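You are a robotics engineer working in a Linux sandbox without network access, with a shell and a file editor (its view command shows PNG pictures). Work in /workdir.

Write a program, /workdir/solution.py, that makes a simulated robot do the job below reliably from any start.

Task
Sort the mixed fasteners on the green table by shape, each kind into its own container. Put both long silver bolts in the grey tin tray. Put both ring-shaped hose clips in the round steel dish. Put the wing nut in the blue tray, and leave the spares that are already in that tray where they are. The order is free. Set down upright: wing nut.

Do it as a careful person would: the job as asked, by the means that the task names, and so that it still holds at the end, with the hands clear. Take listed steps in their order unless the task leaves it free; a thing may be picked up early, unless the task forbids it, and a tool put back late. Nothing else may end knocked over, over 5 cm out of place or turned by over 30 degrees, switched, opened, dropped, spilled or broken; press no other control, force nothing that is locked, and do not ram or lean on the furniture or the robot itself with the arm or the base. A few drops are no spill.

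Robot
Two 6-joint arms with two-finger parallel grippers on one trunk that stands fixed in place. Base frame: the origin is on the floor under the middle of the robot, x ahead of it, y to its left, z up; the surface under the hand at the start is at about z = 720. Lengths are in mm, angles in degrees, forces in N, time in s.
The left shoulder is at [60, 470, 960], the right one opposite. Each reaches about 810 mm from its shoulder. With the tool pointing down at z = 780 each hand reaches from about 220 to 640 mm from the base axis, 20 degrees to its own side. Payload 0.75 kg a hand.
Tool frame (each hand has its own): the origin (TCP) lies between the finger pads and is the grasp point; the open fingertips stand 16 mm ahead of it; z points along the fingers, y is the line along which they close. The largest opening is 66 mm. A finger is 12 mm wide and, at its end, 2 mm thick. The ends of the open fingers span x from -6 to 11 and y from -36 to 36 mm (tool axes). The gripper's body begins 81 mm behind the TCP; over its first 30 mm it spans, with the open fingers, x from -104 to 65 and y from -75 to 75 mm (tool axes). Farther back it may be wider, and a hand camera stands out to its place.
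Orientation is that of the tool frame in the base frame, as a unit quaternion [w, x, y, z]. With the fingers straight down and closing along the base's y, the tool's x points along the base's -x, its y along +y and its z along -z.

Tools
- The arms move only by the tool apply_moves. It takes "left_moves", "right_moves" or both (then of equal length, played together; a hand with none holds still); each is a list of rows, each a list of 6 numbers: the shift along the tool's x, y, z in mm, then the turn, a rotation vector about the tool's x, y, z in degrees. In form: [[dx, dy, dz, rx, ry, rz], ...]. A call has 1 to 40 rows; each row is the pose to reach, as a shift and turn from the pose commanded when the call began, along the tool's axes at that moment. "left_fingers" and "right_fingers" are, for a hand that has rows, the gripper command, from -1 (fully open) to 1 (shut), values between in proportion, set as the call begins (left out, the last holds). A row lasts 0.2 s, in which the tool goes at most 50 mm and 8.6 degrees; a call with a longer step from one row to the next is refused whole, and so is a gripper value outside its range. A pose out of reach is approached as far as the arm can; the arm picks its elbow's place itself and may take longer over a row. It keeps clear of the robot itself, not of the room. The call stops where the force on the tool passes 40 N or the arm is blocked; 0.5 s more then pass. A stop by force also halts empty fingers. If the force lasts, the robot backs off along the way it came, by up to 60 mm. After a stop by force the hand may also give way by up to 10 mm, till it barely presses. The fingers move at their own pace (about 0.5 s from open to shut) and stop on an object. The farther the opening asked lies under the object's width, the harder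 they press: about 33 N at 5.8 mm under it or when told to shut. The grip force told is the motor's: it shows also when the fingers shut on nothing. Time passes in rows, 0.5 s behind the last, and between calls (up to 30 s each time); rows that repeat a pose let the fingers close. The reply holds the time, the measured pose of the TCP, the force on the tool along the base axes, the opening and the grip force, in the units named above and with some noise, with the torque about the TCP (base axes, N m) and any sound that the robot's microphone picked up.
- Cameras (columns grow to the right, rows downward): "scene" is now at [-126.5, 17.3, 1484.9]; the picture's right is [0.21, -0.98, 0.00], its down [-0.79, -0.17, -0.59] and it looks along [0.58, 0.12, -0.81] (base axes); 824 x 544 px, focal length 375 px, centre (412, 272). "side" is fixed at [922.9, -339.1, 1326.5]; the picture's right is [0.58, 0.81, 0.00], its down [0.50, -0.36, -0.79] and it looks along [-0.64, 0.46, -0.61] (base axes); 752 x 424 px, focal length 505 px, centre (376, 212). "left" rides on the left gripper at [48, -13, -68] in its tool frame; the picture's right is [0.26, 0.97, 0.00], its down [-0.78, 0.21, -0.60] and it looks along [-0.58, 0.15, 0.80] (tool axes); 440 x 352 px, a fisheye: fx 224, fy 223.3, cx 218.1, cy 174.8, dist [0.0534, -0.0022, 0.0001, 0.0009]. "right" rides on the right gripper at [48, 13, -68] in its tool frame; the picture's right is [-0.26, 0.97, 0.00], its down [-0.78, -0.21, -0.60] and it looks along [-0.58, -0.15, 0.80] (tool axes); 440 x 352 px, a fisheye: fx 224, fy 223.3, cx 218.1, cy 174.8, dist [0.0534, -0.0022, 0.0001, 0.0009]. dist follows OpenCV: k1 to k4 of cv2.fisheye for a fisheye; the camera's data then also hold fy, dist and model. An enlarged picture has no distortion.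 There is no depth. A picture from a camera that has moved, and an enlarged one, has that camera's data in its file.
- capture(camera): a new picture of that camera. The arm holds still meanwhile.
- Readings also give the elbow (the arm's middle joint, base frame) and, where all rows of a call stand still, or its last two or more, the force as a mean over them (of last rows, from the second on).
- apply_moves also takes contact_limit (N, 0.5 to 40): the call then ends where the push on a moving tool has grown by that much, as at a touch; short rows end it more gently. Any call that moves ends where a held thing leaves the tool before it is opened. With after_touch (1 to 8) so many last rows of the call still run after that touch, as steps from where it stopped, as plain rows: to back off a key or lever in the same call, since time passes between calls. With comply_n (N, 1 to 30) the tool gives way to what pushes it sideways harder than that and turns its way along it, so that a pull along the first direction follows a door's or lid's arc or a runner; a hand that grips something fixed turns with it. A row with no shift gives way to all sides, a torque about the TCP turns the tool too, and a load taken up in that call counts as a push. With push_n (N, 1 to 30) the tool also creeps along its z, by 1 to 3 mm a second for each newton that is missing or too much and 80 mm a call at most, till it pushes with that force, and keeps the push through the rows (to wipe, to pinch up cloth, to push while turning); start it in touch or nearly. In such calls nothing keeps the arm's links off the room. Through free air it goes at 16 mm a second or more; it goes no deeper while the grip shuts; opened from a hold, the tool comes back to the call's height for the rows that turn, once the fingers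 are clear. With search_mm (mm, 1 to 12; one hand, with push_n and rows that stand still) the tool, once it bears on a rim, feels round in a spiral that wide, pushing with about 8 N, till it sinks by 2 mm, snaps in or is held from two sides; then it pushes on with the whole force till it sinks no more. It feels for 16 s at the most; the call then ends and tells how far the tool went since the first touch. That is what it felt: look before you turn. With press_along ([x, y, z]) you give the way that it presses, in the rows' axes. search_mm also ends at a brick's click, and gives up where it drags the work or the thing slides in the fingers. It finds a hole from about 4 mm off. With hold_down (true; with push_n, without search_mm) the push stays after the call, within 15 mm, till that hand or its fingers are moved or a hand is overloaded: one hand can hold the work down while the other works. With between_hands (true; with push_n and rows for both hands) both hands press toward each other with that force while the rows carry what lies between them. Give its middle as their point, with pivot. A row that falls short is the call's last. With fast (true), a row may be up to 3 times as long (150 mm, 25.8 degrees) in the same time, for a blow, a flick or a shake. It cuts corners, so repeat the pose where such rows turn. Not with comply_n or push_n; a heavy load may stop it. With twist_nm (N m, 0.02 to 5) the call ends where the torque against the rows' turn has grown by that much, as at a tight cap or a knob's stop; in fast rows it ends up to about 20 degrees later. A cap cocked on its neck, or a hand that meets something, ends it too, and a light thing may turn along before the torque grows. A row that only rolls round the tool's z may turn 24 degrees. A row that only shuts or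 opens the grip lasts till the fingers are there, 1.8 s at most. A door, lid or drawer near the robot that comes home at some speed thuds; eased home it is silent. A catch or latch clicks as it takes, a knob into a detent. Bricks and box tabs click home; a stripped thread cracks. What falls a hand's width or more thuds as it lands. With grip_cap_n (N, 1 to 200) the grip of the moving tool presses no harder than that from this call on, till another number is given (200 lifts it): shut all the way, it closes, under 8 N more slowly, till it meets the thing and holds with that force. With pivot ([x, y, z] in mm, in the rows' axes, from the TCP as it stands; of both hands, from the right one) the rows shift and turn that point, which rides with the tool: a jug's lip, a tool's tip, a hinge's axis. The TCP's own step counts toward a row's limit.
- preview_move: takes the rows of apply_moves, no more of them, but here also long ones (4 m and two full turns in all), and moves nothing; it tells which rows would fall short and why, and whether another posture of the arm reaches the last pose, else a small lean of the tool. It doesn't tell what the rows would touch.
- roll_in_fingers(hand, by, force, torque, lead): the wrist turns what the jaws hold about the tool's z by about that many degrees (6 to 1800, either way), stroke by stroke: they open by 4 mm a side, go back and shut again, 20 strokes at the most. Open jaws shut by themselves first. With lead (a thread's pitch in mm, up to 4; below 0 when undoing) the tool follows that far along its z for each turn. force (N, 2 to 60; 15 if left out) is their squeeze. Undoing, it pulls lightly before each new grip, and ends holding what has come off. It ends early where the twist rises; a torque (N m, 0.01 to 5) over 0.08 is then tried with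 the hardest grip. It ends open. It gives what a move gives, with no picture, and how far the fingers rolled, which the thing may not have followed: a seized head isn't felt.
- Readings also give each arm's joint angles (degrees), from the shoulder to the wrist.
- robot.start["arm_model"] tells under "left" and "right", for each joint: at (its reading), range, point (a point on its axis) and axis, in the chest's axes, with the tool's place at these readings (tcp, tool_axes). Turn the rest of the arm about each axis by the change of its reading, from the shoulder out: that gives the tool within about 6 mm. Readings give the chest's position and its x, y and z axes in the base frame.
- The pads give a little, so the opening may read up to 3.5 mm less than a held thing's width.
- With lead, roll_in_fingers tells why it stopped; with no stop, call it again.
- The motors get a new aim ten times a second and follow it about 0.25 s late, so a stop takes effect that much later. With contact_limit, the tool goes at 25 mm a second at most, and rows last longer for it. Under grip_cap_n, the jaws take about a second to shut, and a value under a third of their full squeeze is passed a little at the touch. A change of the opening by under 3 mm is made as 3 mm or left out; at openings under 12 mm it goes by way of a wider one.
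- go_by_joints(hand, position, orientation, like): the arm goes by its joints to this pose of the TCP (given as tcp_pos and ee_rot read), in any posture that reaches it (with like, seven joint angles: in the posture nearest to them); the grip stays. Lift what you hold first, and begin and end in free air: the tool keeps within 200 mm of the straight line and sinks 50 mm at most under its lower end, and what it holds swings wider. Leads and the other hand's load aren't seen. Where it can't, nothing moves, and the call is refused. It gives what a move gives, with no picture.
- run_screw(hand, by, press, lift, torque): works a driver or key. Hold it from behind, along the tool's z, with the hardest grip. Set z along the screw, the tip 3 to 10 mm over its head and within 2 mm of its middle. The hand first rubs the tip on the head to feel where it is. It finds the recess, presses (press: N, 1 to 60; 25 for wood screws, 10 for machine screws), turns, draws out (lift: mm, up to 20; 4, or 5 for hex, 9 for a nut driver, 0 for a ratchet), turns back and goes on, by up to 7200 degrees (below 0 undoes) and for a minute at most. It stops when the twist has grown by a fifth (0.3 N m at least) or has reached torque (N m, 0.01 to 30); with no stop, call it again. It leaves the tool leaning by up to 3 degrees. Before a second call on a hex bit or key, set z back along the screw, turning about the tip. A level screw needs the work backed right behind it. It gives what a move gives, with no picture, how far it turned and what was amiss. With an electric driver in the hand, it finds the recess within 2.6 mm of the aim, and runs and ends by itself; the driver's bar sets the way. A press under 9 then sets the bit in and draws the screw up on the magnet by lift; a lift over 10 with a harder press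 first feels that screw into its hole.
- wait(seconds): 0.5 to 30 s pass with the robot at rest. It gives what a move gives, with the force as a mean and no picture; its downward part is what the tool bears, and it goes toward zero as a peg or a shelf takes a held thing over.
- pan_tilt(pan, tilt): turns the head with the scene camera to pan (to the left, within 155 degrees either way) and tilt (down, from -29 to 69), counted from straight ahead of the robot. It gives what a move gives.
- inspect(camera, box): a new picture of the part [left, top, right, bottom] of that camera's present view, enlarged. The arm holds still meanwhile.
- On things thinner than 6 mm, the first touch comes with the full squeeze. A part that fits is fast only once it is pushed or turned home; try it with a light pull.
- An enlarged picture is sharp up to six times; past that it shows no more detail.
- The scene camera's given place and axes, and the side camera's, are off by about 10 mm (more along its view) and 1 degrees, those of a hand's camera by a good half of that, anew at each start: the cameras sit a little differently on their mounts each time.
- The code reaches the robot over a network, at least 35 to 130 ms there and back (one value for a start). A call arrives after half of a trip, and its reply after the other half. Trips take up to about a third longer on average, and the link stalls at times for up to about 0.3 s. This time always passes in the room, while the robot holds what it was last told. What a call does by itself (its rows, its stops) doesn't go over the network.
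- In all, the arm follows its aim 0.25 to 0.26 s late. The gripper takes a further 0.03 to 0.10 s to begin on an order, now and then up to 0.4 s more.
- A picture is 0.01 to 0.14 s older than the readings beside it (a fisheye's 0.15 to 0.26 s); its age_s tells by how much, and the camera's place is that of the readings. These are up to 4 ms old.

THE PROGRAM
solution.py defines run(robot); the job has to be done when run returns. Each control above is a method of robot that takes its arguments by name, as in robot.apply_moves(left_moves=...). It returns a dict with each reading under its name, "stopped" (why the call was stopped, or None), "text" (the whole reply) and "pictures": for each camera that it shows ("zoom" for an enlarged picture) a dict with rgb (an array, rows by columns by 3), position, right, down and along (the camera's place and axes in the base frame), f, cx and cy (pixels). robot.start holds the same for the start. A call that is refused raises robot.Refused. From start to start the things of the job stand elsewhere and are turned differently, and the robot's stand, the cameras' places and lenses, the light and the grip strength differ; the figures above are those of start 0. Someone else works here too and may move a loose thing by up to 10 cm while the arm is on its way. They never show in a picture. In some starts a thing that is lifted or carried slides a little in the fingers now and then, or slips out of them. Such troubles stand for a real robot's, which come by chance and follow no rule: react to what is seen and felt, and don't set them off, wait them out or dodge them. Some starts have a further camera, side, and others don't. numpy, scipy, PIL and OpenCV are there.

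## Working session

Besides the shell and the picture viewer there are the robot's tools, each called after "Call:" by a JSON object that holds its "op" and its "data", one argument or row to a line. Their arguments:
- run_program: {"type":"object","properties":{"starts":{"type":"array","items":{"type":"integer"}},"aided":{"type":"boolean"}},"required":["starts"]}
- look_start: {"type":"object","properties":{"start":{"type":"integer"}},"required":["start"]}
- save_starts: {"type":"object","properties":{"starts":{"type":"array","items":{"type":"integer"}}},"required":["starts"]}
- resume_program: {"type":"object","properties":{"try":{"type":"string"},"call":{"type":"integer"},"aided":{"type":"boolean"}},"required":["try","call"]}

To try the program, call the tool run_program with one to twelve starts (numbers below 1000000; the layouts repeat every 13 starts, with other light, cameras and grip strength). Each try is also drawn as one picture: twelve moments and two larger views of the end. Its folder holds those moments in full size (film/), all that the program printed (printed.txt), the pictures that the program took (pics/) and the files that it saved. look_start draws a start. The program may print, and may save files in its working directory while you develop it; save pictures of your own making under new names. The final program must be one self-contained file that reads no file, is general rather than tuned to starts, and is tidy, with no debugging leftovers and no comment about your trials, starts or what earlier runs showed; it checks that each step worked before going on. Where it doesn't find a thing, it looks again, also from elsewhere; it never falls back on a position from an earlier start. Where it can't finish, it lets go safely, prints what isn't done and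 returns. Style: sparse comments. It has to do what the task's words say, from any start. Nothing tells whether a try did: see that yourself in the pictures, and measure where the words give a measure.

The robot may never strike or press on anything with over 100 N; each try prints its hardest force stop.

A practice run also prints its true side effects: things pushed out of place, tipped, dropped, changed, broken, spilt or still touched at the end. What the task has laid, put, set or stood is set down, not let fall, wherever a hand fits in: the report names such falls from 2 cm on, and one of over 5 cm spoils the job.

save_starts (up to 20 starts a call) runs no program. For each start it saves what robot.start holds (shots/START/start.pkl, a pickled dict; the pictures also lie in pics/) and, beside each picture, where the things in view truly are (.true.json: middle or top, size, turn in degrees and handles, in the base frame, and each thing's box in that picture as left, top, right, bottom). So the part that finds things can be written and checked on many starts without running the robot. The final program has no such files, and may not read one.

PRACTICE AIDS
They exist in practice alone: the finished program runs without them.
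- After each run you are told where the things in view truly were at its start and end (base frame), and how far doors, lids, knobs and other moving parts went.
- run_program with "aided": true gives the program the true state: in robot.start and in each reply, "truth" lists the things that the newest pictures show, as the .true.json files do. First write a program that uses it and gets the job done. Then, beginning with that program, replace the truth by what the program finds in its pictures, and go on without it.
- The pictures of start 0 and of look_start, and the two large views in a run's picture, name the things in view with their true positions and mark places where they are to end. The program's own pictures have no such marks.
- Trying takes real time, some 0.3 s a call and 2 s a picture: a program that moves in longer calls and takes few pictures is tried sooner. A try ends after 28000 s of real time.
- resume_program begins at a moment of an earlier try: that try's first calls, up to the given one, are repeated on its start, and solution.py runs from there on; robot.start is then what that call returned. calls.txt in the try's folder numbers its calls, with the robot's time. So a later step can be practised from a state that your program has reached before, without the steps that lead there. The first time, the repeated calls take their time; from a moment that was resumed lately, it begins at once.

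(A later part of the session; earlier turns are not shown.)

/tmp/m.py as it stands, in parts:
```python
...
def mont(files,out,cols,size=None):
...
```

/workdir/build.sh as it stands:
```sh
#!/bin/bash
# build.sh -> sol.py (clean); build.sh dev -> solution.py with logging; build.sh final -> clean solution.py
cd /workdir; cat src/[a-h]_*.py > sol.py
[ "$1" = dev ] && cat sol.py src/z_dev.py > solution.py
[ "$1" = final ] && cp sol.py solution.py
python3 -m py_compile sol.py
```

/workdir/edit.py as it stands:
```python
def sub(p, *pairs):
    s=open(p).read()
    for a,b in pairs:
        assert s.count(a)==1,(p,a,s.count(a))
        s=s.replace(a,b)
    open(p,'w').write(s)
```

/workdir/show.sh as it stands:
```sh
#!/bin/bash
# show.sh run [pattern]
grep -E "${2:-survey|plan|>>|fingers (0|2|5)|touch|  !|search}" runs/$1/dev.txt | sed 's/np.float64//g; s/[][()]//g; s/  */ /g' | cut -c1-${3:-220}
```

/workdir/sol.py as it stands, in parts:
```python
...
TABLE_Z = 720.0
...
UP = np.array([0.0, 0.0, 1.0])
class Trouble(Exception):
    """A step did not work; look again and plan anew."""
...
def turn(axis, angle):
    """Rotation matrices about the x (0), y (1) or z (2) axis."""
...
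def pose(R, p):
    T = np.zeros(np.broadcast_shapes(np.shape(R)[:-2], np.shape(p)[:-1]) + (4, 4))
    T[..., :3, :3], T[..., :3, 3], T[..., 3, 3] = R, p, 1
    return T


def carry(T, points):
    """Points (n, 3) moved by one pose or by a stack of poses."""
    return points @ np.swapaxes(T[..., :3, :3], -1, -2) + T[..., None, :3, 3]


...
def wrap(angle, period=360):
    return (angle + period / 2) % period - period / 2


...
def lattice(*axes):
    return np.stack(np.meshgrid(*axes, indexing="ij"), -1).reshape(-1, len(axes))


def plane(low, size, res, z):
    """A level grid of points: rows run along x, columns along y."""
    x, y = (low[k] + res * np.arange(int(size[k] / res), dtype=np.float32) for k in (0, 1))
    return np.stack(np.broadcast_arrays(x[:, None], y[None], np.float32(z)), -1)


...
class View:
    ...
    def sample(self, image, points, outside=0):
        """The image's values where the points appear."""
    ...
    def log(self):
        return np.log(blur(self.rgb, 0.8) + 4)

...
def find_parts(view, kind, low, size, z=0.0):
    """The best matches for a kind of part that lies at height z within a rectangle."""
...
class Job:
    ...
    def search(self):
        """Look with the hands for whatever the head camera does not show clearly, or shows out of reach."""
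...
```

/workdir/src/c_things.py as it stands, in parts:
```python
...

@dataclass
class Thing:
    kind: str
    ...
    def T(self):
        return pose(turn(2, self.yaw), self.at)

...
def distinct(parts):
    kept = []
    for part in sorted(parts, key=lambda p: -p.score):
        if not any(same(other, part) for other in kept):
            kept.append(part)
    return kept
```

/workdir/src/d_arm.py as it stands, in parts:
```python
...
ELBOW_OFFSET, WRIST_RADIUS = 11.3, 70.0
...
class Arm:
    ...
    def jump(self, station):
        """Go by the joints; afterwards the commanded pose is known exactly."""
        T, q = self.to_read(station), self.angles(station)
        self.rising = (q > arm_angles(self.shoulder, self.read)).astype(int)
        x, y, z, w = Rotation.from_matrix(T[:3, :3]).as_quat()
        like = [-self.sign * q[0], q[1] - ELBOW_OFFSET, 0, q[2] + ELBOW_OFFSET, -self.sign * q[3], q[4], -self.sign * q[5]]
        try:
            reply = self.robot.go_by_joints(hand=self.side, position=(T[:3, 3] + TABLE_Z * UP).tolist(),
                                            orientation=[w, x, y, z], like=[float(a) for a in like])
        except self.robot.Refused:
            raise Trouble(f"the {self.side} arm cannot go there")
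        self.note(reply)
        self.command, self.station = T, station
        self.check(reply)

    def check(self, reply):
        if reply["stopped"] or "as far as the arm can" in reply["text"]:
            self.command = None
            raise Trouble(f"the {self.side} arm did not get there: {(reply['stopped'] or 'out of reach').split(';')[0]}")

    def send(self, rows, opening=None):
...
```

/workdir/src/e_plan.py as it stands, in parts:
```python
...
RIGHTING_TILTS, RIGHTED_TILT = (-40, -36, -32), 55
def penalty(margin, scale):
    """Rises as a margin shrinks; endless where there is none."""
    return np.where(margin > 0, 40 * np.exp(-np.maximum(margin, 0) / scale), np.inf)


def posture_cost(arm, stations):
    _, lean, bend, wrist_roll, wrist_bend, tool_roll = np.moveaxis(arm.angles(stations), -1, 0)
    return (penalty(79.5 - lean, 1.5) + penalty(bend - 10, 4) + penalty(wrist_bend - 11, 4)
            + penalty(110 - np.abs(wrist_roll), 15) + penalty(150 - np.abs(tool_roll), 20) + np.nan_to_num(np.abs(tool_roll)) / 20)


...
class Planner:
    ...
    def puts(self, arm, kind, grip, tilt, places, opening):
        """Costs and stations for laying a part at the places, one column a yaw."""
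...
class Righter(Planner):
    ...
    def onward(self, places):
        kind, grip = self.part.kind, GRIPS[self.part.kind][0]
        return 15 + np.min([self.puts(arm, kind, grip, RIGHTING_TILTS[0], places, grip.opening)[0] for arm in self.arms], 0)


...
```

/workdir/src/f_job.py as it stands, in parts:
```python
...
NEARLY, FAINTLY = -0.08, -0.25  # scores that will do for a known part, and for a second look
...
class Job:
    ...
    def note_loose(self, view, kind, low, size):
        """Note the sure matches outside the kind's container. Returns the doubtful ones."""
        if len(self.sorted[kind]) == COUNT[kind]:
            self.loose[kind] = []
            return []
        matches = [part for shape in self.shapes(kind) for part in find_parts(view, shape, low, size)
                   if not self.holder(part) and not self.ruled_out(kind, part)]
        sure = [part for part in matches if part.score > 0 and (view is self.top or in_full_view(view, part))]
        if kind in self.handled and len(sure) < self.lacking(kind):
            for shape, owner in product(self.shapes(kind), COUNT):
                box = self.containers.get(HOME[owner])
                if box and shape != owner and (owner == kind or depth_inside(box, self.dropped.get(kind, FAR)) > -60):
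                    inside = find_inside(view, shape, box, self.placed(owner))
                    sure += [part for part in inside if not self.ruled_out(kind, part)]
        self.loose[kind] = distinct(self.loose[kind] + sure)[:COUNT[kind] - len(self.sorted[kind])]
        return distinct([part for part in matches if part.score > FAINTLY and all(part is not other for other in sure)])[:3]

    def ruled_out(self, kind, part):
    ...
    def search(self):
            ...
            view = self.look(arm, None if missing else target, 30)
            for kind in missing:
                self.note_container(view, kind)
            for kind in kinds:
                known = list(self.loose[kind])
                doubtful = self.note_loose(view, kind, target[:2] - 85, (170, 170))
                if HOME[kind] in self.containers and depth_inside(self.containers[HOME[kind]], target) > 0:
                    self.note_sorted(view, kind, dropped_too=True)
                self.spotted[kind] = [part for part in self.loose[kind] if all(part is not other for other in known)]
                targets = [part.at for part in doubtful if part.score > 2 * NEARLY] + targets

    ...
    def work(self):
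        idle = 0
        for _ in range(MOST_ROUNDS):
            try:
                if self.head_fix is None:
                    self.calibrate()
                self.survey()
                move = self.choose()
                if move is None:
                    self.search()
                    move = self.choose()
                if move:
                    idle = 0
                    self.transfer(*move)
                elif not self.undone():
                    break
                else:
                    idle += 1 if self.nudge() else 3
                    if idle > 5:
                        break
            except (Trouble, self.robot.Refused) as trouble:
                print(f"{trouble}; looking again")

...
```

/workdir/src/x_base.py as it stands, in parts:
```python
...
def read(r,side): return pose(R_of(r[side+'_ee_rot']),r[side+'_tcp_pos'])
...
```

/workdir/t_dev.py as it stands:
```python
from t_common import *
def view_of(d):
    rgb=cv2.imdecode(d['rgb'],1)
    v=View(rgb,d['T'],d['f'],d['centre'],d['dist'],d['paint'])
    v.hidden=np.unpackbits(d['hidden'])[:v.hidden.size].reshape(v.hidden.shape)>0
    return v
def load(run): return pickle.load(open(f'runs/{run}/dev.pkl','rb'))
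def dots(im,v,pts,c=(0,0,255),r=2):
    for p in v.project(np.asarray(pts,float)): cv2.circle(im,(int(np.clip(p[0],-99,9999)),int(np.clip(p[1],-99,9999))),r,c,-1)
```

```bash
cd /workdir && awk 'length>120 {print FILENAME": "FNR": "length}' src/[a-f]_*.py; python3 -m pyflakes sol.py 2>&1 | head; python3 - <<'E'
import ast,re
s=open('/workdir/sol.py').read(); t=ast.parse(s)
names=set()
for n in ast.walk(t):
    if isinstance(n,(ast.FunctionDef,ast.ClassDef)): names.add(n.name)
    if isinstance(n,ast.Name) and isinstance(n.ctx,ast.Store) and n.id.isupper(): names.add(n.id)
    if isinstance(n,ast.Attribute) and isinstance(n.ctx,ast.Store): names.add(n.attr)
    if isinstance(n,ast.alias): names.add(n.asname or n.name)
print([n for n in names if len(re.findall(r'\b'+n+r'\b',s))<2])
E
for s in 129 130 132; do ./show.sh 031_start$s "plan|>>|touch|search|  !" 150; echo; done
```

```text
src/d_arm.py: 158: 123
src/d_arm.py: 171: 121
src/e_plan.py: 130: 131
src/e_plan.py: 297: 124
src/f_job.py: 133: 124
python3.13: No module named pyflakes
[]
 plan bolt right 9 318. -107. 7. 90. 0. 0. 416. -148. 9. 40. 0. 0. lift 34. 34.
 touch 3.2 dz4.0 from 7.5 5.8 3.6 3.5 3.2 3.4 3.5 3.5 3.7 4.0 xy 0.9 2. 
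 plan bolt right 8 397. -74. 7. 8. 0. 0. 425. -192. 9. 50. 0. 0. lift 34. 34.
 ! 75 apply_moves stopped in row 5 right hand: the held thing left the tool; the comma 
>> the right arm did not get there: stopped in row 5 right hand: the held thing left the tool; looking again
 plan bolt right 11 386. -69. 7. 15. 0. 0. 426. -198. 9. -20. 0. 0. lift 34. 34.
 touch 0.1 dz0.8 from 6.1 3.7 2.3 0.4 0.2 0.1 0.3 0.3 0.5 0.6 0.8 xy 2.7 3.1
 plan hose clip left 12 288. 132. 7. -108. 0. 0. 346. 291. 21. -25. 0. 0. lift 54. 54.
 touch -0.7 dz0.0 from 5.7 3.6 2.0 2.0 1.2 -0.3 -0.7 -0.4 -0.3 -0.2 0.0 xy 3.6 -0.8
 plan hose clip left 22 368. 122. 7. -115. 0. 0. 409. 301. 21. 10. 0. 0. lift 54. 54.
 touch -0.8 dz0.0 from 5.0 3.3 1.7 -0.4 -0.6 -0.8 -0.6 -0.6 -0.5 -0.4 0.0 xy 2.1 -0.5
 plan wing nut left 76 413. 150. 8. -89. 18. 0. 585. 112. 10. -30. 18. 0. lift 36. 36.
 touch 3.2 dz5.8 from 3.6 3.5 3.2 3.5 5.8 xy 2.4 -1. 
 searched in 'bolt', 412., -146., 0.27, 'bolt', 432., -199., 0.25, 'hose', 347., 289., 0.39, 'hose', 405., 298., 0.31, 'wing', 588., 110., 0.08
>> All parts are in their containers.

 plan hose clip left 7 325. 233. 7. -26. 0. 0. 456. 200. 21. -30. 0. 0. lift 54. 38.2
 touch -0.2 dz0.5 from 5.4 1.7 0.9 -0.1 -0.2 -0.1 0.0 0.0 0.1 0.3 0.5 xy 0.5 0.5
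 plan hose clip left 11 470. 88. 7. -52. 0. 0. 432. 251. 21. -50. 0. 0. lift 54. 54.
>> the hose clip has been moved; looking again
 plan bolt right 18 344. 53. 8. 104. 18. 0. 485. -130. 10. 50. 18. 0. lift 34. 34.
 touch 0.7 dz1.3 from 7.8 5.9 3.3 2.0 0.9 0.7 0.8 1.0 1.2 1.3 xy 0.6 0.9
 plan hose clip left 19 422. 114. 7. -108. 0. 0. 439. 252. 21. -70. 0. 0. lift 54. 54.
 touch -0.0 dz0.7 from 5.7 3.4 1.9 1.4 0.1 -0.0 0.1 0.2 0.2 0.3 0.5 0.7 xy 1.8 -1.7
 plan wing nut left 26 278. 52. 8. -146. 18. 0. 606. 99. 10. -30. 18. 0. lift 36. 36.
 touch 0.1 dz1.2 from 0.1 0.2 0.1 0.3 0.6 1.2 xy 2. 0.1
 plan bolt right 33 485. 20. 10. -0. 18. 22. 440. -113. 10. 30. 18. 0. lift 34. 34.
 touch 3.7 dz4.6 from 6.1 5.0 4.0 3.7 3.7 3.9 3.9 3.9 3.9 4.6 xy 2.5 1.8
 searched in 'bolt', 443., -113., 0.18, 'bolt', 477., -129., 0.14, 'hose', 435., 246., 0.36, 'hose', 454., 198., 0.36, 'wing', 610., 97., 0.12
>> All parts are in their containers.

 plan hose clip left 7 345. 272. 7. -31. 0. 0. 515. 273. 21. -25. 0. 0. lift 54. 54.
 touch 1.3 dz1.9 from 5.7 3.5 2.6 1.5 1.3 1.3 0.9 1.3 1.3 1.6 1.8 1.9 xy 1.4 -0.9
 plan bolt right 13 268. 23. 7. 68. 0. 0. 353. -131. 9. 80. 0. 0. lift 34. 34.
 touch -0.7 dz-0.1 from 7.0 4.8 1.8 -0.7 -0.5 -0.7 -0.6 -0.8 -0.7 -0.6 -0.5 -0.3 -0.1 xy 1.4 -0.1
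 plan hose clip left 17 419. 133. 7. -5. 0. 0. 536. 224. 21. -45. 0. 0. lift 54. 54.
 touch 4.0 dz5.0 from 5.8 4.9 4.3 4.0 5.0 xy 2.5 0.2
 plan wing nut left 18 317. 30. 8. 0. 18. 0. 578. 115. 10. -20. 18. 0. lift 36. 36.
 touch -3.1 dz-2.5 from 6.4 3.2 2.1 0.0 -2.1 -3.1 -3.1 -3.1 -3.0 -2.9 -2.7 -2.6 -2.5 xy 0.5 -1. 
 plan bolt left 31 485. 16. 9. -4. 34. 0. 411. -115. 11. -60. 34. 0. lift 34. 34.
 touch -0.7 dz0.3 from 7.0 4.8 2.4 2.2 0.1 -0.8 -0.7 -0.7 -0.7 -0.7 -0.6 -0.7 -0.6 -0.8 -0.9 -0.7 -0.4 -0.2 0.3 xy 1.9 -1.9
 searched in 'bolt', 352., -132., 0.28, 'bolt', 408., -112., 0.25, 'hose', 506., 271., 0.41, 'hose', 535., 225., 0.35, 'wing', 575., 115., 0.11
>> All parts are in their containers.
```

```bash
cd /workdir && cat > /tmp/e4.py <<'E'
import sys; sys.path.insert(0,'/workdir')
from edit import sub
sub('src/d_arm.py',
('''        like = [-self.sign * q[0], q[1] - ELBOW_OFFSET, 0, q[2] + ELBOW_OFFSET, -self.sign * q[3], q[4], -self.sign * q[5]]
        try:
            reply = self.robot.go_by_joints(hand=self.side, position=(T[:3, 3] + TABLE_Z * UP).tolist(),
                                            orientation=[w, x, y, z], like=[float(a) for a in like])
''','''        q = q * [-self.sign, 1, 1, -self.sign, 1, -self.sign] + [0, -ELBOW_OFFSET, ELBOW_OFFSET, 0, 0, 0]
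        try:
            reply = self.robot.go_by_joints(hand=self.side, position=(T[:3, 3] + TABLE_Z * UP).tolist(),
                                            orientation=[w, x, y, z], like=np.insert(q, 2, 0).tolist())
'''),
('''            raise Trouble(f"the {self.side} arm did not get there: {(reply['stopped'] or 'out of reach').split(';')[0]}")
''','''            reason = (reply["stopped"] or "out of reach").split(";")[0]
            raise Trouble(f"the {self.side} arm did not get there: {reason}")
'''))
sub('src/e_plan.py',
('''    return (penalty(79.5 - lean, 1.5) + penalty(bend - 10, 4) + penalty(wrist_bend - 11, 4)
            + penalty(110 - np.abs(wrist_roll), 15) + penalty(150 - np.abs(tool_roll), 20) + np.nan_to_num(np.abs(tool_roll)) / 20)
''','''    wrist_roll, tool_roll = np.abs(wrist_roll), np.abs(tool_roll)
    return (penalty(79.5 - lean, 1.5) + penalty(bend - 10, 4) + penalty(wrist_bend - 11, 4)
            + penalty(110 - wrist_roll, 15) + penalty(150 - tool_roll, 20) + np.nan_to_num(tool_roll) / 20)
'''),
('''        return 15 + np.min([self.puts(arm, kind, grip, RIGHTING_TILTS[0], places, grip.opening)[0] for arm in self.arms], 0)
''','''        costs = [self.puts(arm, kind, grip, RIGHTING_TILTS[0], places, grip.opening)[0] for arm in self.arms]
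        return 15 + np.min(costs, 0)
'''))
sub('src/f_job.py',
('''        return distinct([part for part in matches if part.score > FAINTLY and all(part is not other for other in sure)])[:3]
''','''        return distinct([part for part in matches if part.score > FAINTLY and part not in sure])[:3]
'''),
('''if all(part is not other for other in known)]''','''if part not in known]'''),
('''            except (Trouble, self.robot.Refused) as trouble:
                print(f"{trouble}; looking again")''','''            except (Trouble, self.robot.Refused, ValueError) as trouble:
                print(f"{trouble}; looking again")'''),
('''            except (Trouble, self.robot.Refused) as trouble:
                print(trouble)''','''            except (Trouble, self.robot.Refused, ValueError) as trouble:
                print(trouble)'''))
sub('src/c_things.py',
('''@dataclass
class Thing:''','''@dataclass(eq=False)
class Thing:'''))
E
python3 /tmp/e4.py; ./build.sh dev; awk 'length>120 {print FILENAME": "FNR": "length}' src/[a-f]_*.py
```

```text
(no output)
```

Call:
{"op": "run_program", "data": {
  "starts": [135,136,137,138,139,140],
  "aided": true
}}

```text
start 135: the program ran to its end; ended at 308 s after 267 calls; force stops 0; side effects: none; picture: runs/032_start135/film.png
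truly, at the start (base frame, mm): bolt middle [219.0, -11.0, 729.0], turned 92.0 degrees; tin scrap tray middle [339.0, -226.0, 731.0], turned 138.0 degrees; bolt middle [439.0, -32.0, 729.0], turned -32.0 degrees; hose clip middle [318.0, 101.0, 726.0], turned -93.0 degrees; steel parts dish middle [385.0, 259.0, 741.0], turned -6.0 degrees; hose clip middle [409.0, 132.0, 726.0], turned -104.0 degrees; wing nut middle [341.0, -38.0, 730.0], turned 34.0 degrees; blue spares tray middle [580.0, 72.0, 732.0], turned -120.0 degrees; black test probe middle [575.0, 335.0, 725.0], turned -180.0 degrees; spare fibre washer middle [558.0, 95.0, 724.0], turned -127.0 degrees; multimeter dial middle [568.0, 435.0, 751.0], turned to -0.0 degrees (shut -48.0, open 48.0); pink multimeter middle [565.0, 435.0, 738.0], turned 90.0 degrees; blue spare coil middle [633.0, 106.0, 734.0], turned -112.0 degrees; yellow spare coil middle [605.0, 59.0, 734.0], turned -126.0 degrees; spark plug middle [532.0, -118.0, 728.0], turned 160.0 degrees; soldering iron cord middle [739.0, 164.0, 727.0]
truly, at the end (base frame, mm): bolt middle [320.0, -212.0, 730.0], turned 69.0 degrees; tin scrap tray middle [339.0, -226.0, 731.0], turned 138.0 degrees; bolt middle [359.0, -243.0, 731.0], turned 40.0 degrees; hose clip middle [378.0, 286.0, 740.0], turned -127.0 degrees; steel parts dish middle [385.0, 259.0, 741.0], turned -6.0 degrees; hose clip middle [398.0, 235.0, 740.0], turned -95.0 degrees; wing nut middle [548.0, 49.0, 732.0], turned 115.0 degrees; blue spares tray middle [580.0, 71.0, 731.0], turned -120.0 degrees; multimeter dial middle [568.0, 435.0, 751.0], turned to -0.0 degrees (shut -48.0, open 48.0); pliers middle [532.0, -368.0, 728.0], turned 102.0 degrees; pink multimeter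 middle [565.0, 435.0, 738.0], turned 90.0 degrees; clear glass fuse middle [515.0, -240.0, 723.0], turned 110.0 degrees; black test probe middle [575.0, 335.0, 725.0], turned -180.0 degrees; red test probe middle [575.0, 540.0, 725.0], turned 180.0 degrees; solder reel middle [600.0, -280.0, 733.0], turned 120.0 degrees; top left parts cabinet drawer middle [524.0, 811.0, 968.0], slid to 0.0 (shut 0.0, open 125.0)
truly, parts that move: multimeter dial turns from -48 (shut) to 48 (open) degrees: -0 at the start, -0 to -0 on the way, -0 at the end; top left parts cabinet drawer slides from 0 (shut) to 125 (open) mm: 0 at the start, 0 to 0 on the way, 0 at the end
the wing nut is not below the fingers
All parts are in their containers.

start 136: the program ran to its end; ended at 235 s after 207 calls; force stops 0; side effects: hose clip was let fall 4 cm into its place; picture: runs/032_start136/film.png
truly, at the start (base frame, mm): bolt middle [320.0, -180.0, 729.0], turned 0.0 degrees; tin scrap tray middle [430.0, -130.0, 731.0], turned 90.0 degrees; bolt middle [333.0, 27.0, 729.0], turned -37.0 degrees; hose clip middle [297.0, 248.0, 726.0], turned 92.0 degrees; steel parts dish middle [418.0, 265.0, 741.0], turned 177.0 degrees; hose clip middle [412.0, 43.0, 726.0], turned 144.0 degrees; wing nut middle [359.0, -28.0, 730.0], turned -6.0 degrees; blue spares tray middle [616.0, 87.0, 731.0], turned 131.0 degrees; spark plug middle [532.0, -117.0, 728.0], turned 160.0 degrees; clear glass fuse middle [515.0, -240.0, 723.0], turned 110.0 degrees; blown glass fuse middle [545.0, -200.0, 723.0], turned 55.0 degrees; copper wire reel middle [603.0, -97.0, 744.0], turned 100.0 degrees; insulating tape middle [595.0, -215.0, 729.0], turned 90.0 degrees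; black test probe middle [575.0, 335.0, 725.0], turned -180.0 degrees; solder reel middle [600.0, -280.0, 733.0], turned 120.0 degrees; multimeter dial middle [568.0, 435.0, 751.0], turned to -0.0 degrees (shut -48.0, open 48.0)
truly, at the end (base frame, mm): bolt middle [433.0, -101.0, 731.0], turned 29.0 degrees; tin scrap tray middle [430.0, -130.0, 731.0], turned 90.0 degrees; bolt middle [436.0, -151.0, 731.0], turned -141.0 degrees; hose clip middle [382.0, 268.0, 740.0], turned 107.0 degrees; steel parts dish middle [418.0, 265.0, 741.0], turned 177.0 degrees; hose clip middle [442.0, 252.0, 740.0], turned -130.0 degrees; wing nut middle [572.0, 107.0, 732.0], turned -30.0 degrees; blue spares tray middle [616.0, 87.0, 731.0], turned 131.0 degrees; multimeter dial middle [568.0, 435.0, 751.0], turned to -0.0 degrees (shut -48.0, open 48.0); pliers middle [532.0, -367.0, 728.0], turned 102.0 degrees; pink multimeter middle [565.0, 435.0, 738.0], turned 90.0 degrees; clear glass fuse middle [515.0, -240.0, 723.0], turned 110.0 degrees; red test probe middle [575.0, 540.0, 725.0], turned -180.0 degrees; black test probe middle [575.0, 335.0, 725.0], turned -180.0 degrees; solder reel middle [600.0, -280.0, 733.0], turned 120.0 degrees; top left parts cabinet drawer middle [524.0, 811.0, 968.0], slid to 0.0 (shut 0.0, open 125.0)
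truly, parts that move: multimeter dial turns from -48 (shut) to 48 (open) degrees: -0 at the start, -0 to -0 on the way, -0 at the end; top left parts cabinet drawer slides from 0 (shut) to 125 (open) mm: 0 at the start, 0 to 0 on the way, 0 at the end
 stopped in row 10 (left hand): the held thing left the tool
All parts are in their containers.

start 137: the program ran to its end; ended at 359 s after 295 calls; force stops 0; side effects: none; picture: runs/032_start137/film.png
truly, at the start (base frame, mm): bolt middle [255.0, -123.0, 729.0], turned -86.0 degrees; tin scrap tray middle [399.0, -158.0, 731.0], turned -55.0 degrees; bolt middle [292.0, -42.0, 729.0], turned -107.0 degrees; hose clip middle [271.0, 66.0, 726.0], turned -10.0 degrees; steel parts dish middle [368.0, 367.0, 741.0], turned -140.0 degrees; hose clip middle [390.0, 116.0, 726.0], turned -179.0 degrees; wing nut middle [396.0, 174.0, 730.0], turned 125.0 degrees; blue spares tray middle [635.0, 113.0, 731.0], turned -122.0 degrees; spark plug middle [532.0, -68.0, 728.0], turned 160.0 degrees; clear glass fuse middle [515.0, -190.0, 723.0], turned 110.0 degrees; blown glass fuse middle [545.0, -150.0, 723.0], turned 55.0 degrees; copper wire reel middle [603.0, -47.0, 744.0], turned 100.0 degrees; insulating tape middle [595.0, -165.0, 729.0], turned 90.0 degrees; spare fibre washer middle [580.0, 85.0, 722.0], turned -92.0 degrees; solder reel middle [600.0, -230.0, 733.0], turned 120.0 degrees; flux pot lid middle [635.0, -105.0, 723.0], turned 90.0 degrees
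truly, at the end (base frame, mm): bolt middle [409.0, -176.0, 731.0], turned 179.0 degrees; tin scrap tray middle [399.0, -158.0, 731.0], turned -55.0 degrees; bolt middle [384.0, -138.0, 731.0], turned -132.0 degrees; hose clip middle [354.0, 392.0, 740.0], turned -1.0 degrees; steel parts dish middle [368.0, 367.0, 741.0], turned -140.0 degrees; hose clip middle [376.0, 344.0, 740.0], turned -104.0 degrees; wing nut middle [639.0, 158.0, 732.0], turned 150.0 degrees; blue spares tray middle [635.0, 113.0, 731.0], turned -123.0 degrees; multimeter dial middle [568.0, 485.0, 751.0], turned to -0.0 degrees (shut -48.0, open 48.0); pliers middle [532.0, -318.0, 728.0], turned 102.0 degrees; pink multimeter middle [565.0, 485.0, 738.0], turned 90.0 degrees; black test probe middle [575.0, 385.0, 725.0], turned -180.0 degrees; clear glass fuse middle [515.0, -190.0, 723.0], turned 110.0 degrees; red test probe middle [575.0, 590.0, 725.0], turned 180.0 degrees
truly, parts that move: multimeter dial turns from -48 (shut) to 48 (open) degrees: -0 at the start, -0 to -0 on the way, -0 at the end
: stopped in row 7 (left hand): the held thing left the tool
: stopped in row 6 (left hand): the held thing left the tool
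 stopped in row 6 (right hand): the held thing left the tool
All parts are in their containers.

start 138: the program ran to its end; ended at 257 s after 231 calls; force stops 0; side effects: none; picture: runs/032_start138/film.png
truly, at the start (base frame, mm): bolt middle [319.0, -143.0, 729.0], turned 82.0 degrees; tin scrap tray middle [429.0, -202.0, 731.0], turned -177.0 degrees; bolt middle [420.0, -15.0, 729.0], turned 180.0 degrees; hose clip middle [338.0, 75.0, 726.0], turned -149.0 degrees; steel parts dish middle [398.0, 229.0, 741.0], turned -108.0 degrees; hose clip middle [423.0, 41.0, 726.0], turned 91.0 degrees; wing nut middle [246.0, 25.0, 730.0], turned -30.0 degrees; blue spares tray middle [597.0, 52.0, 731.0], turned 94.0 degrees; spark plug middle [532.0, -118.0, 728.0], turned 160.0 degrees; clear glass fuse middle [515.0, -240.0, 723.0], turned 110.0 degrees; blown glass fuse middle [545.0, -200.0, 723.0], turned 55.0 degrees; copper wire reel middle [603.0, -97.0, 744.0], turned 100.0 degrees; blue spare coil middle [573.0, -5.0, 733.0], turned 102.0 degrees; yellow spare coil middle [569.0, 48.0, 733.0], turned 88.0 degrees; insulating tape middle [595.0, -215.0, 729.0], turned 90.0 degrees; flux pot lid middle [635.0, -155.0, 723.0], turned 90.0 degrees
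truly, at the end (base frame, mm): bolt middle [406.0, -202.0, 731.0], turned 78.0 degrees; tin scrap tray middle [429.0, -202.0, 731.0], turned -177.0 degrees; bolt middle [450.0, -202.0, 731.0], turned -131.0 degrees; hose clip middle [390.0, 211.0, 740.0], turned -148.0 degrees; steel parts dish middle [398.0, 229.0, 741.0], turned -108.0 degrees; hose clip middle [394.0, 256.0, 740.0], turned 52.0 degrees; wing nut middle [574.0, 100.0, 732.0], turned -171.0 degrees; blue spares tray middle [597.0, 52.0, 731.0], turned 94.0 degrees; multimeter dial middle [568.0, 435.0, 751.0], turned to -0.0 degrees (shut -48.0, open 48.0); pliers middle [532.0, -368.0, 728.0], turned 102.0 degrees; pink multimeter middle [565.0, 435.0, 738.0], turned 90.0 degrees; clear glass fuse middle [515.0, -240.0, 723.0], turned 110.0 degrees; black test probe middle [575.0, 335.0, 725.0], turned -180.0 degrees; red test probe middle [575.0, 540.0, 725.0], turned 180.0 degrees; solder reel middle [600.0, -280.0, 733.0], turned 120.0 degrees; blown glass fuse middle [545.0, -200.0, 723.0], turned 55.0 degrees
truly, parts that move: multimeter dial turns from -48 (shut) to 48 (open) degrees: -0 at the start, -0 to -0 on the way, -0 at the end; top left parts cabinet drawer slides from 0 (shut) to 125 (open) mm: 0 at the start, 0 to 0 on the way, 0 at the end
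All parts are in their containers.

start 139: the program ran to its end; ended at 291 s after 254 calls; force stops 0; side effects: hose clip tipped; picture: runs/032_start139/film.png
truly, at the start (base frame, mm): bolt middle [330.0, -25.0, 729.0], turned -177.0 degrees; tin scrap tray middle [388.0, -162.0, 731.0], turned -75.0 degrees; bolt middle [506.0, -51.0, 729.0], turned 95.0 degrees; hose clip middle [373.0, 123.0, 726.0], turned 0.0 degrees; steel parts dish middle [428.0, 287.0, 741.0], turned -1.0 degrees; hose clip middle [483.0, 127.0, 726.0], turned 130.0 degrees; wing nut middle [266.0, 157.0, 730.0], turned -11.0 degrees; blue spares tray middle [650.0, 173.0, 731.0], turned -77.0 degrees; spark plug middle [582.0, -68.0, 728.0], turned 160.0 degrees; clear glass fuse middle [565.0, -190.0, 723.0], turned 110.0 degrees; blown glass fuse middle [595.0, -150.0, 723.0], turned 55.0 degrees; copper wire reel middle [653.0, -47.0, 744.0], turned 100.0 degrees; insulating tape middle [645.0, -165.0, 729.0], turned 90.0 degrees; spare fibre washer middle [602.0, 224.0, 722.0], turned -90.0 degrees; solder reel middle [650.0, -230.0, 733.0], turned 120.0 degrees; flux pot lid middle [685.0, -105.0, 723.0], turned 90.0 degrees
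truly, at the end (base frame, mm): bolt middle [381.0, -138.0, 731.0], turned -150.0 degrees; tin scrap tray middle [388.0, -162.0, 731.0], turned -75.0 degrees; bolt middle [396.0, -177.0, 731.0], turned 59.0 degrees; hose clip middle [432.0, 266.0, 739.0], turned 68.0 degrees; steel parts dish middle [428.0, 287.0, 741.0], turned -1.0 degrees; hose clip middle [426.0, 311.0, 740.0], turned 74.0 degrees; wing nut middle [635.0, 221.0, 732.0], turned 111.0 degrees; blue spares tray middle [650.0, 173.0, 731.0], turned -78.0 degrees; multimeter dial middle [618.0, 485.0, 751.0], turned to -0.0 degrees (shut -48.0, open 48.0); pliers middle [582.0, -318.0, 728.0], turned 102.0 degrees; pink multimeter middle [615.0, 485.0, 738.0], turned 90.0 degrees
truly, parts that move: multimeter dial turns from -48 (shut) to 48 (open) degrees: -0 at the start, -0 to -0 on the way, -0 at the end
the hose clip is not below the fingers
: stopped in row 7 (left hand): the held thing left the tool
All parts are in their containers.

start 140: the program ran to its end; ended at 305 s after 253 calls; force stops 0; side effects: none; picture: runs/032_start140/film.png
truly, at the start (base frame, mm): bolt middle [229.0, -95.0, 729.0], turned 70.0 degrees; tin scrap tray middle [355.0, -216.0, 731.0], turned -125.0 degrees; bolt middle [433.0, -75.0, 729.0], turned -77.0 degrees; hose clip middle [383.0, 167.0, 726.0], turned -105.0 degrees; steel parts dish middle [378.0, 296.0, 741.0], turned 77.0 degrees; hose clip middle [290.0, 39.0, 726.0], turned -173.0 degrees; wing nut middle [259.0, 123.0, 730.0], turned -13.0 degrees; blue spares tray middle [628.0, 78.0, 731.0], turned -139.0 degrees; spark plug middle [532.0, -118.0, 728.0], turned 160.0 degrees; spare fibre washer middle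 [406.0, 26.0, 720.0], turned 20.0 degrees; blown glass fuse middle [545.0, -200.0, 723.0], turned 55.0 degrees; copper wire reel middle [603.0, -97.0, 744.0], turned 100.0 degrees; clear glass fuse middle [515.0, -240.0, 723.0], turned 110.0 degrees; black test probe middle [575.0, 335.0, 725.0], turned -180.0 degrees; insulating tape middle [595.0, -215.0, 729.0], turned 90.0 degrees; flux pot lid middle [635.0, -155.0, 723.0], turned 90.0 degrees
truly, at the end (base frame, mm): bolt middle [346.0, -236.0, 731.0], turned 11.0 degrees; tin scrap tray middle [355.0, -216.0, 731.0], turned -125.0 degrees; bolt middle [368.0, -192.0, 731.0], turned 168.0 degrees; hose clip middle [350.0, 298.0, 740.0], turned -10.0 degrees; steel parts dish middle [378.0, 296.0, 741.0], turned 77.0 degrees; hose clip middle [404.0, 290.0, 740.0], turned -154.0 degrees; wing nut middle [576.0, 64.0, 732.0], turned -52.0 degrees; blue spares tray middle [628.0, 78.0, 731.0], turned -139.0 degrees; multimeter dial middle [568.0, 435.0, 751.0], turned to -0.0 degrees (shut -48.0, open 48.0); pliers middle [532.0, -368.0, 728.0], turned 102.0 degrees; pink multimeter middle [565.0, 435.0, 738.0], turned 90.0 degrees; clear glass fuse middle [515.0, -240.0, 723.0], turned 110.0 degrees; black test probe middle [575.0, 335.0, 725.0], turned -180.0 degrees; red test probe middle [575.0, 540.0, 725.0], turned 180.0 degrees; solder reel middle [600.0, -280.0, 733.0], turned 120.0 degrees; top left parts cabinet drawer middle [524.0, 811.0, 968.0], slid to 0.0 (shut 0.0, open 125.0)
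truly, parts that move: multimeter dial turns from -48 (shut) to 48 (open) degrees: -0 at the start, -0 to -0 on the way, -0 at the end; top left parts cabinet drawer slides from 0 (shut) to 125 (open) mm: 0 at the start, 0 to 0 on the way, 0 at the end
: stopped in row 5 (left hand): the held thing left the tool
All parts are in their containers.
```

```bash
cd /workdir && cat > t_slips.py <<'E'
from t_dev import *
import os,re
n=0
for run in sorted(os.path.basename(p) for p in glob.glob('runs/01[3-9]_*')+glob.glob('runs/0[2-9]*_*')):
    f=f'runs/{run}/dev.txt'
    if not os.path.exists(f) or run[:3] in ('020','021','022','023','030'): continue
    n+=1
    plan=None; out=[]
    for l in open(f):
        if l.startswith(' plan'): plan=l.split('[')[0].strip()[5:]+' lift'+l.split('lift')[-1].strip(); k=0
        if l.startswith('   fingers 0'): k=int(0)
        if 'left the tool' in l and l.startswith('  !'):
            c=int(l.split()[1]); calls=open(f'runs/{run}/calls.txt').read().split('\n')
            out.append(plan+' row'+re.search(r'row (\d+)',l).group(1))
    if out:
        tr=[e[6] for e in load(run) if e[0]=='look' and e[6]]
        tilts=sorted({(t['name'][:4],int(round(t.get('tilt',0)/45)*45)) for T in tr for t in T if t['name'] in('hose clip','wing nut') and t.get('tilt',0)>40})
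        print(run,out,tilts)
print(n)
E
python3 t_slips.py
```

```text
017_start9 ['bolt right 17 lift34.0 row5'] []
019_start101 ['wing nut left 53 lift36.0 row5'] [('wing', 135)]
019_start102 ['hose clip left 8 lift54.0 row8'] [('hose', 90)]
019_start109 ['hose clip left 9 lift54.0 row7', 'hose clip left 13 lift54.0 row7'] []
024_start102 ['bolt right 34 lift[34. 34.] row7'] []
024_start112 ['bolt right 11 lift[34. 34.] row8'] []
024_start113 ['hose clip left 12 lift[54.  40.6] row9'] []
025_start116 ['bolt right 8 lift[34. 34.] row5'] []
025_start117 ['hose clip left 7 lift[54.  43.3] row7', 'hose clip left 21 lift[54. 54.] row7'] [('hose', 45)]
025_start118 ['bolt right 4 lift[34. 34.] row1'] []
031_start129 ['bolt right 8 lift[34. 34.] row5'] []
032_start136 ['hose clip left 9 lift[54. 54.] row10'] []
032_start137 ['hose clip left 10 lift[54.  48.7] row7', 'hose clip left 10 lift[54. 54.] row6', 'bolt right 15 lift[34. 34.] row6'] []
032_start139 ['hose clip left 8 lift[54. 54.] row7'] [('hose', 180)]
032_start140 ['wing nut left 53 lift[36. 36.] row5'] []
51
```

```bash
cd /workdir && cat > t_clipdata.py <<'E'
from t_dev import *
import os
from multiprocessing import Pool
def one(run):
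    out=[]; last=[]
    try: L=load(run)
    except Exception: return out
    for i,e in enumerate(L):
        if e[0]=='top':
            v=view_of(e[1])
            for p in e[3]:
                if p['kind']=='hose clip' and p['at'][2]==0 and len(out)<3: pass
        if e[0]!='look' or e[5] is None or e[4]<55 or not e[6] or e[3][2,3]<45 or e[3][2,3]>80: continue
        v=view_of(e[2]); f=[p for p in find_parts(v,'hose clip',e[5][:2]-30,(60,60),0) if p.score>0]
        if not f: continue
        tr=[t for t in e[6] if t['name']=='hose clip']
        if not tr: continue
        t=min(tr,key=lambda t:np.linalg.norm(np.array(t['centre'][:2])-f[0].at[:2]))
        if np.linalg.norm(np.array(t['centre'][:2])-f[0].at[:2])>35: continue
        out.append((run,i,e[2],vars(f[0]),t.get('yaw'),t.get('tilt',0)))
    return out
runs=sorted(os.path.basename(p) for p in glob.glob('runs/019_*')+glob.glob('runs/02[4-6]_*')+glob.glob('runs/03*_*') if os.path.exists(p+'/dev.pkl'))
with Pool(2) as P: R=sum(P.map(one,runs),[])
pickle.dump(R,open('clips.pkl','wb')); print(len(R),[(r[0],r[5]) for r in R if r[5]>20])
print(np.sort([round(float(wrap(r[3]['yaw']-r[4]+90))) for r in R if r[5]<20]))
E
python3 t_clipdata.py; cat > t_clipshow.py <<'E'
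from t_dev import *
R=pickle.load(open('clips.pkl','rb'))
sel=[r for r in R if r[5]>20]+[r for r in R if r[5]<20][::4][:27]
ims=[]
for r in sel:
    v=view_of(r[2]); p=Thing(**r[3])
    g=plane((8,-24),(32,48),0.22,9).astype(float); g=carry(p.T,g.reshape(-1,3)).reshape(g.shape)
    im=np.ascontiguousarray(np.clip(v.sample(v.rgb,g),0,255).astype(np.uint8)[::-1,::-1,::-1])
    cv2.putText(im,'%s t%d'%(r[0][-3:],r[5]),(2,12),0,.45,(0,0,255)); ims.append(im)
mont(ims,'v/a.png',6)
E
python3 t_clipshow.py
```

```text
97 [('030_start127', 175), ('030_start128', 166), ('032_start139', 175)]
[-12 -11  -9  -6  -6  -5  -5  -5  -5  -5  -5  -5  -4  -4  -4  -4  -4  -4  -4  -4  -3  -3  -3  -3  -2  -2  -2  -2  -1  -1  -1  -1  -1   0   0   0   0   0   1   1   1   1   1   1   2   2   2   2   2
   3   3   3   3   3   3   3   4   4   4   4   4   4   4   5   5   5   5   5   5   5   6   6   6   6   7   7   7   7   7   7   8   8   8   8   9   9   9  10  10  11  11  12  12  15]
```

View /workdir/v/a.png

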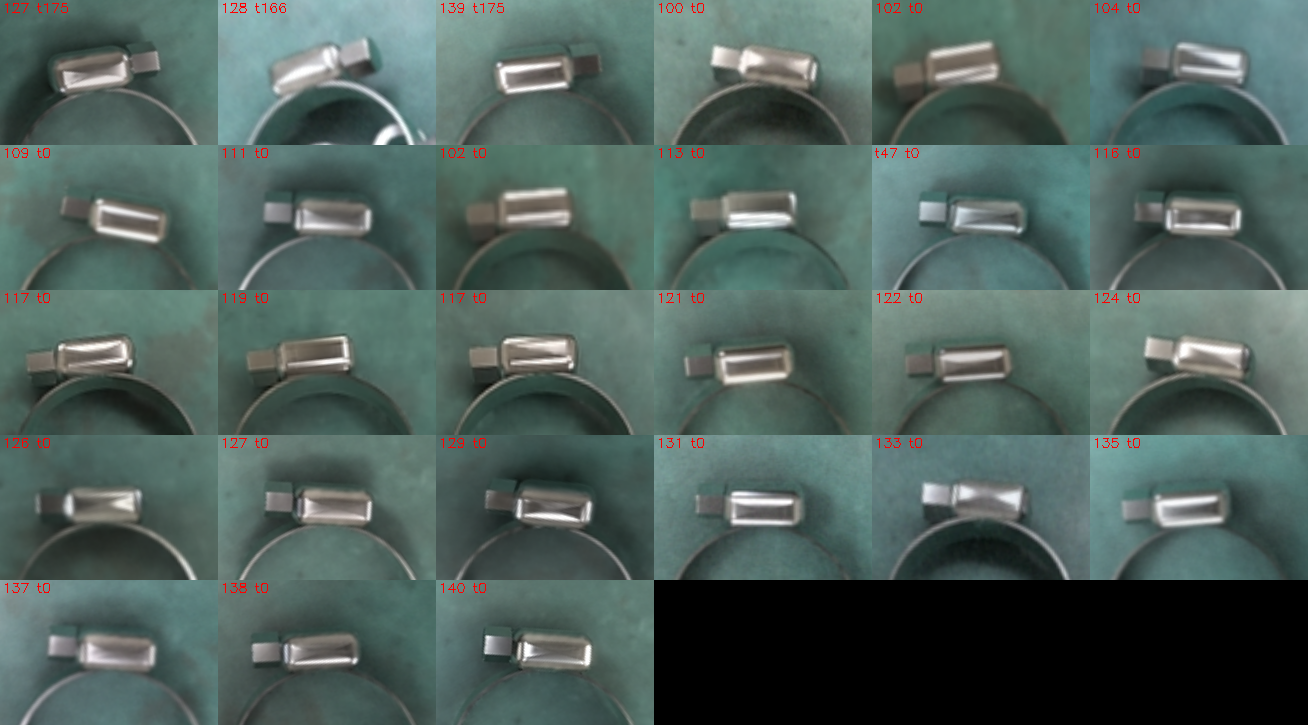

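```bash
cd /workdir && cat > t_upturn.py <<'E'
from t_dev import *
R=pickle.load(open('clips.pkl','rb'))
def evidence(view, clip, img, z=9):
    places = clip.at + lattice(*[np.arange(-2, 2.1)] * 2, [0])
    poses = pose(turn(2, clip.yaw + np.arange(-21, 22, 3.0)), places[:, None])
    def mean(xs, ys, side):
        return view.sample(img, carry(poses, lattice(xs, side * np.array(ys, float), [z]))).mean(-1)
    s = [(mean([22.5, 25, 27.5], [-7, -4, 0, 4, 7], side) + mean([23.5, 25, 26.5], [11, 13, 14.5], side)
          - mean([23.5, 25, 26.5], [-11, -13, -15, 18.5], side) - mean([31], [-7, -3, 3, 7, 11, 14], side)).max() for side in (1, -1)]
    return s[0] - s[1]
for name,f in (('grey',lambda v:-np.clip(v.green,0,0.8)),('grey2',lambda v:-np.clip(v.green,0.1,0.5)*2),('shine',lambda v:v.shine),('warm',lambda v:np.clip(v.log[...,0]-v.log[...,1],-0.3,0)*3)):
  for z in (8,10):
    E=np.array([evidence(view_of(r[2]),Thing(**r[3]),f(view_of(r[2])),z)*(1 if r[5]<20 else -1) for r in R])
    print(name,z,(E<0).sum(),np.sort(E)[:8].round(2).tolist(),np.median(E).round(2),[round(float(e),2) for e,r in zip(E,R) if r[5]>20])
E
python3 t_upturn.py
```

```text
grey 8 16 [-0.11999999731779099, -0.09000000357627869, -0.09000000357627869, -0.05999999865889549, -0.05999999865889549, -0.05999999865889549, -0.05000000074505806, -0.05000000074505806] 0.14 [0.22, 0.32, 0.14]
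grey 10 18 [-0.10999999940395355, -0.10999999940395355, -0.09000000357627869, -0.07999999821186066, -0.07000000029802322, -0.05999999865889549, -0.05000000074505806, -0.05000000074505806] 0.15 [0.15, 0.32, 0.05]
grey2 8 15 [-0.20999999344348907, -0.14000000059604645, -0.12999999523162842, -0.11999999731779099, -0.11999999731779099, -0.10000000149011612, -0.07000000029802322, -0.07000000029802322] 0.17 [0.22, 0.28, 0.14]
grey2 10 17 [-0.23000000417232513, -0.17000000178813934, -0.15000000596046448, -0.14000000059604645, -0.12999999523162842, -0.10000000149011612, -0.09000000357627869, -0.07000000029802322] 0.14 [0.14, 0.33, 0.01]
shine 8 31 [-0.23000000417232513, -0.18000000715255737, -0.1599999964237213, -0.15000000596046448, -0.12999999523162842, -0.11999999731779099, -0.11999999731779099, -0.11999999731779099] 0.12 [0.46, 0.2, -0.18]
shine 10 29 [-0.23000000417232513, -0.20999999344348907, -0.17000000178813934, -0.15000000596046448, -0.14000000059604645, -0.12999999523162842, -0.12999999523162842, -0.11999999731779099] 0.1 [0.34, 0.2, -0.23]
warm 8 9 [-0.07000000029802322, -0.07000000029802322, -0.05999999865889549, -0.05999999865889549, -0.05999999865889549, -0.05000000074505806, -0.03999999910593033, -0.03999999910593033] 0.12 [0.21, 0.27, 0.05]
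warm 10 13 [-0.10000000149011612, -0.07999999821186066, -0.07000000029802322, -0.05000000074505806, -0.05000000074505806, -0.05000000074505806, -0.05000000074505806, -0.03999999910593033] 0.11 [0.13, 0.31, -0.02]
```

```bash
cd /workdir && cat > t_upturn.py <<'E'
from t_dev import *
R=pickle.load(open('clips.pkl','rb'))
def patch(v,p,img,z,res=0.25):
    g=plane((14,-24),(22,48),res,z).astype(float); return v.sample(img,carry(p.T,g.reshape(-1,3)).reshape(g.shape))
def true_yaw(v,p,z):
    yaws=p.yaw+np.arange(-21,21.1,1.5)
    P=v.sample(v.log[...,1],carry(pose(turn(2,yaws),p.at),lattice(np.arange(20,30,.4),np.arange(-7,7.1,1),[z]))).reshape(len(yaws),25,-1)
    s=(np.diff(P.mean(2),axis=1)**2).sum(1)
    return yaws[s.argmax()]
ims=[]
for z in (8,10,12):
    acc=[];err=[]
    for r in R:
        if r[5]>20: continue
        v=view_of(r[2]); p=Thing(**r[3]); y=true_yaw(v,p,z); err.append(wrap(y-r[4]+90)); p=replace(p,yaw=y)
        acc.append(np.dstack([patch(v,p,v.green,z),patch(v,p,v.light,z)]))
    print(z,np.std(err).round(1),np.sort(err)[[0,1,2,-3,-2,-1]])
    m=np.mean(acc,0)[::-1,::-1]
    for im in (np.clip(1-m[...,0],0,1.5)*170,np.clip(m[...,1],0,2)*127): ims.append(cv2.resize(cv2.cvtColor(im.astype(np.uint8),cv2.COLOR_GRAY2BGR),None,fx=3,fy=3))
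    print(np.mean(acc,0)[38:50,::4,0].mean(0).round(1))
mont(ims,'v/a.png',2)
E
python3 t_upturn.py
```

```text
8 7.3 [-20.6  -3.6  -3.5  22.4  26.3  30.8]
[1.  1.  1.  1.  1.  1.  1.  1.  0.9 0.9 0.9 0.9 0.9 0.9 0.8 0.7 0.3 0.1 0.  0.  0.  0.  0.  0.  0.  0.  0.1 0.1 0.1 0.1 0.1 0.1 0.2 0.2 0.2 0.2 0.2 0.2 0.2 0.5 0.8 0.9 0.9 0.9 0.9 1.  1.  1. ]
10 5.2 [-2.5 -2.2 -2.1 17.5 21.4 21.8]
[1.  1.  1.  1.  1.  1.  1.  1.  1.  1.  0.9 0.9 0.9 0.9 0.9 0.7 0.3 0.1 0.  0.  0.  0.  0.  0.  0.  0.  0.  0.  0.  0.  0.1 0.1 0.2 0.2 0.1 0.1 0.1 0.1 0.2 0.5 0.9 0.9 0.9 0.9 0.9 1.  1.  1. ]
12 3.5 [-2.6 -2.5 -2.3 16.6 17.  17.5]
[1.  1.  1.  1.  1.  1.  1.  1.  1.  1.  1.  1.  0.9 0.9 0.9 0.8 0.4 0.1 0.  0.  0.  0.  0.  0.  0.  0.  0.  0.  0.  0.  0.  0.1 0.2 0.2 0.1 0.1 0.1 0.1 0.2 0.6 0.9 0.9 0.9 0.9 1.  1.  1.  1. ]
```

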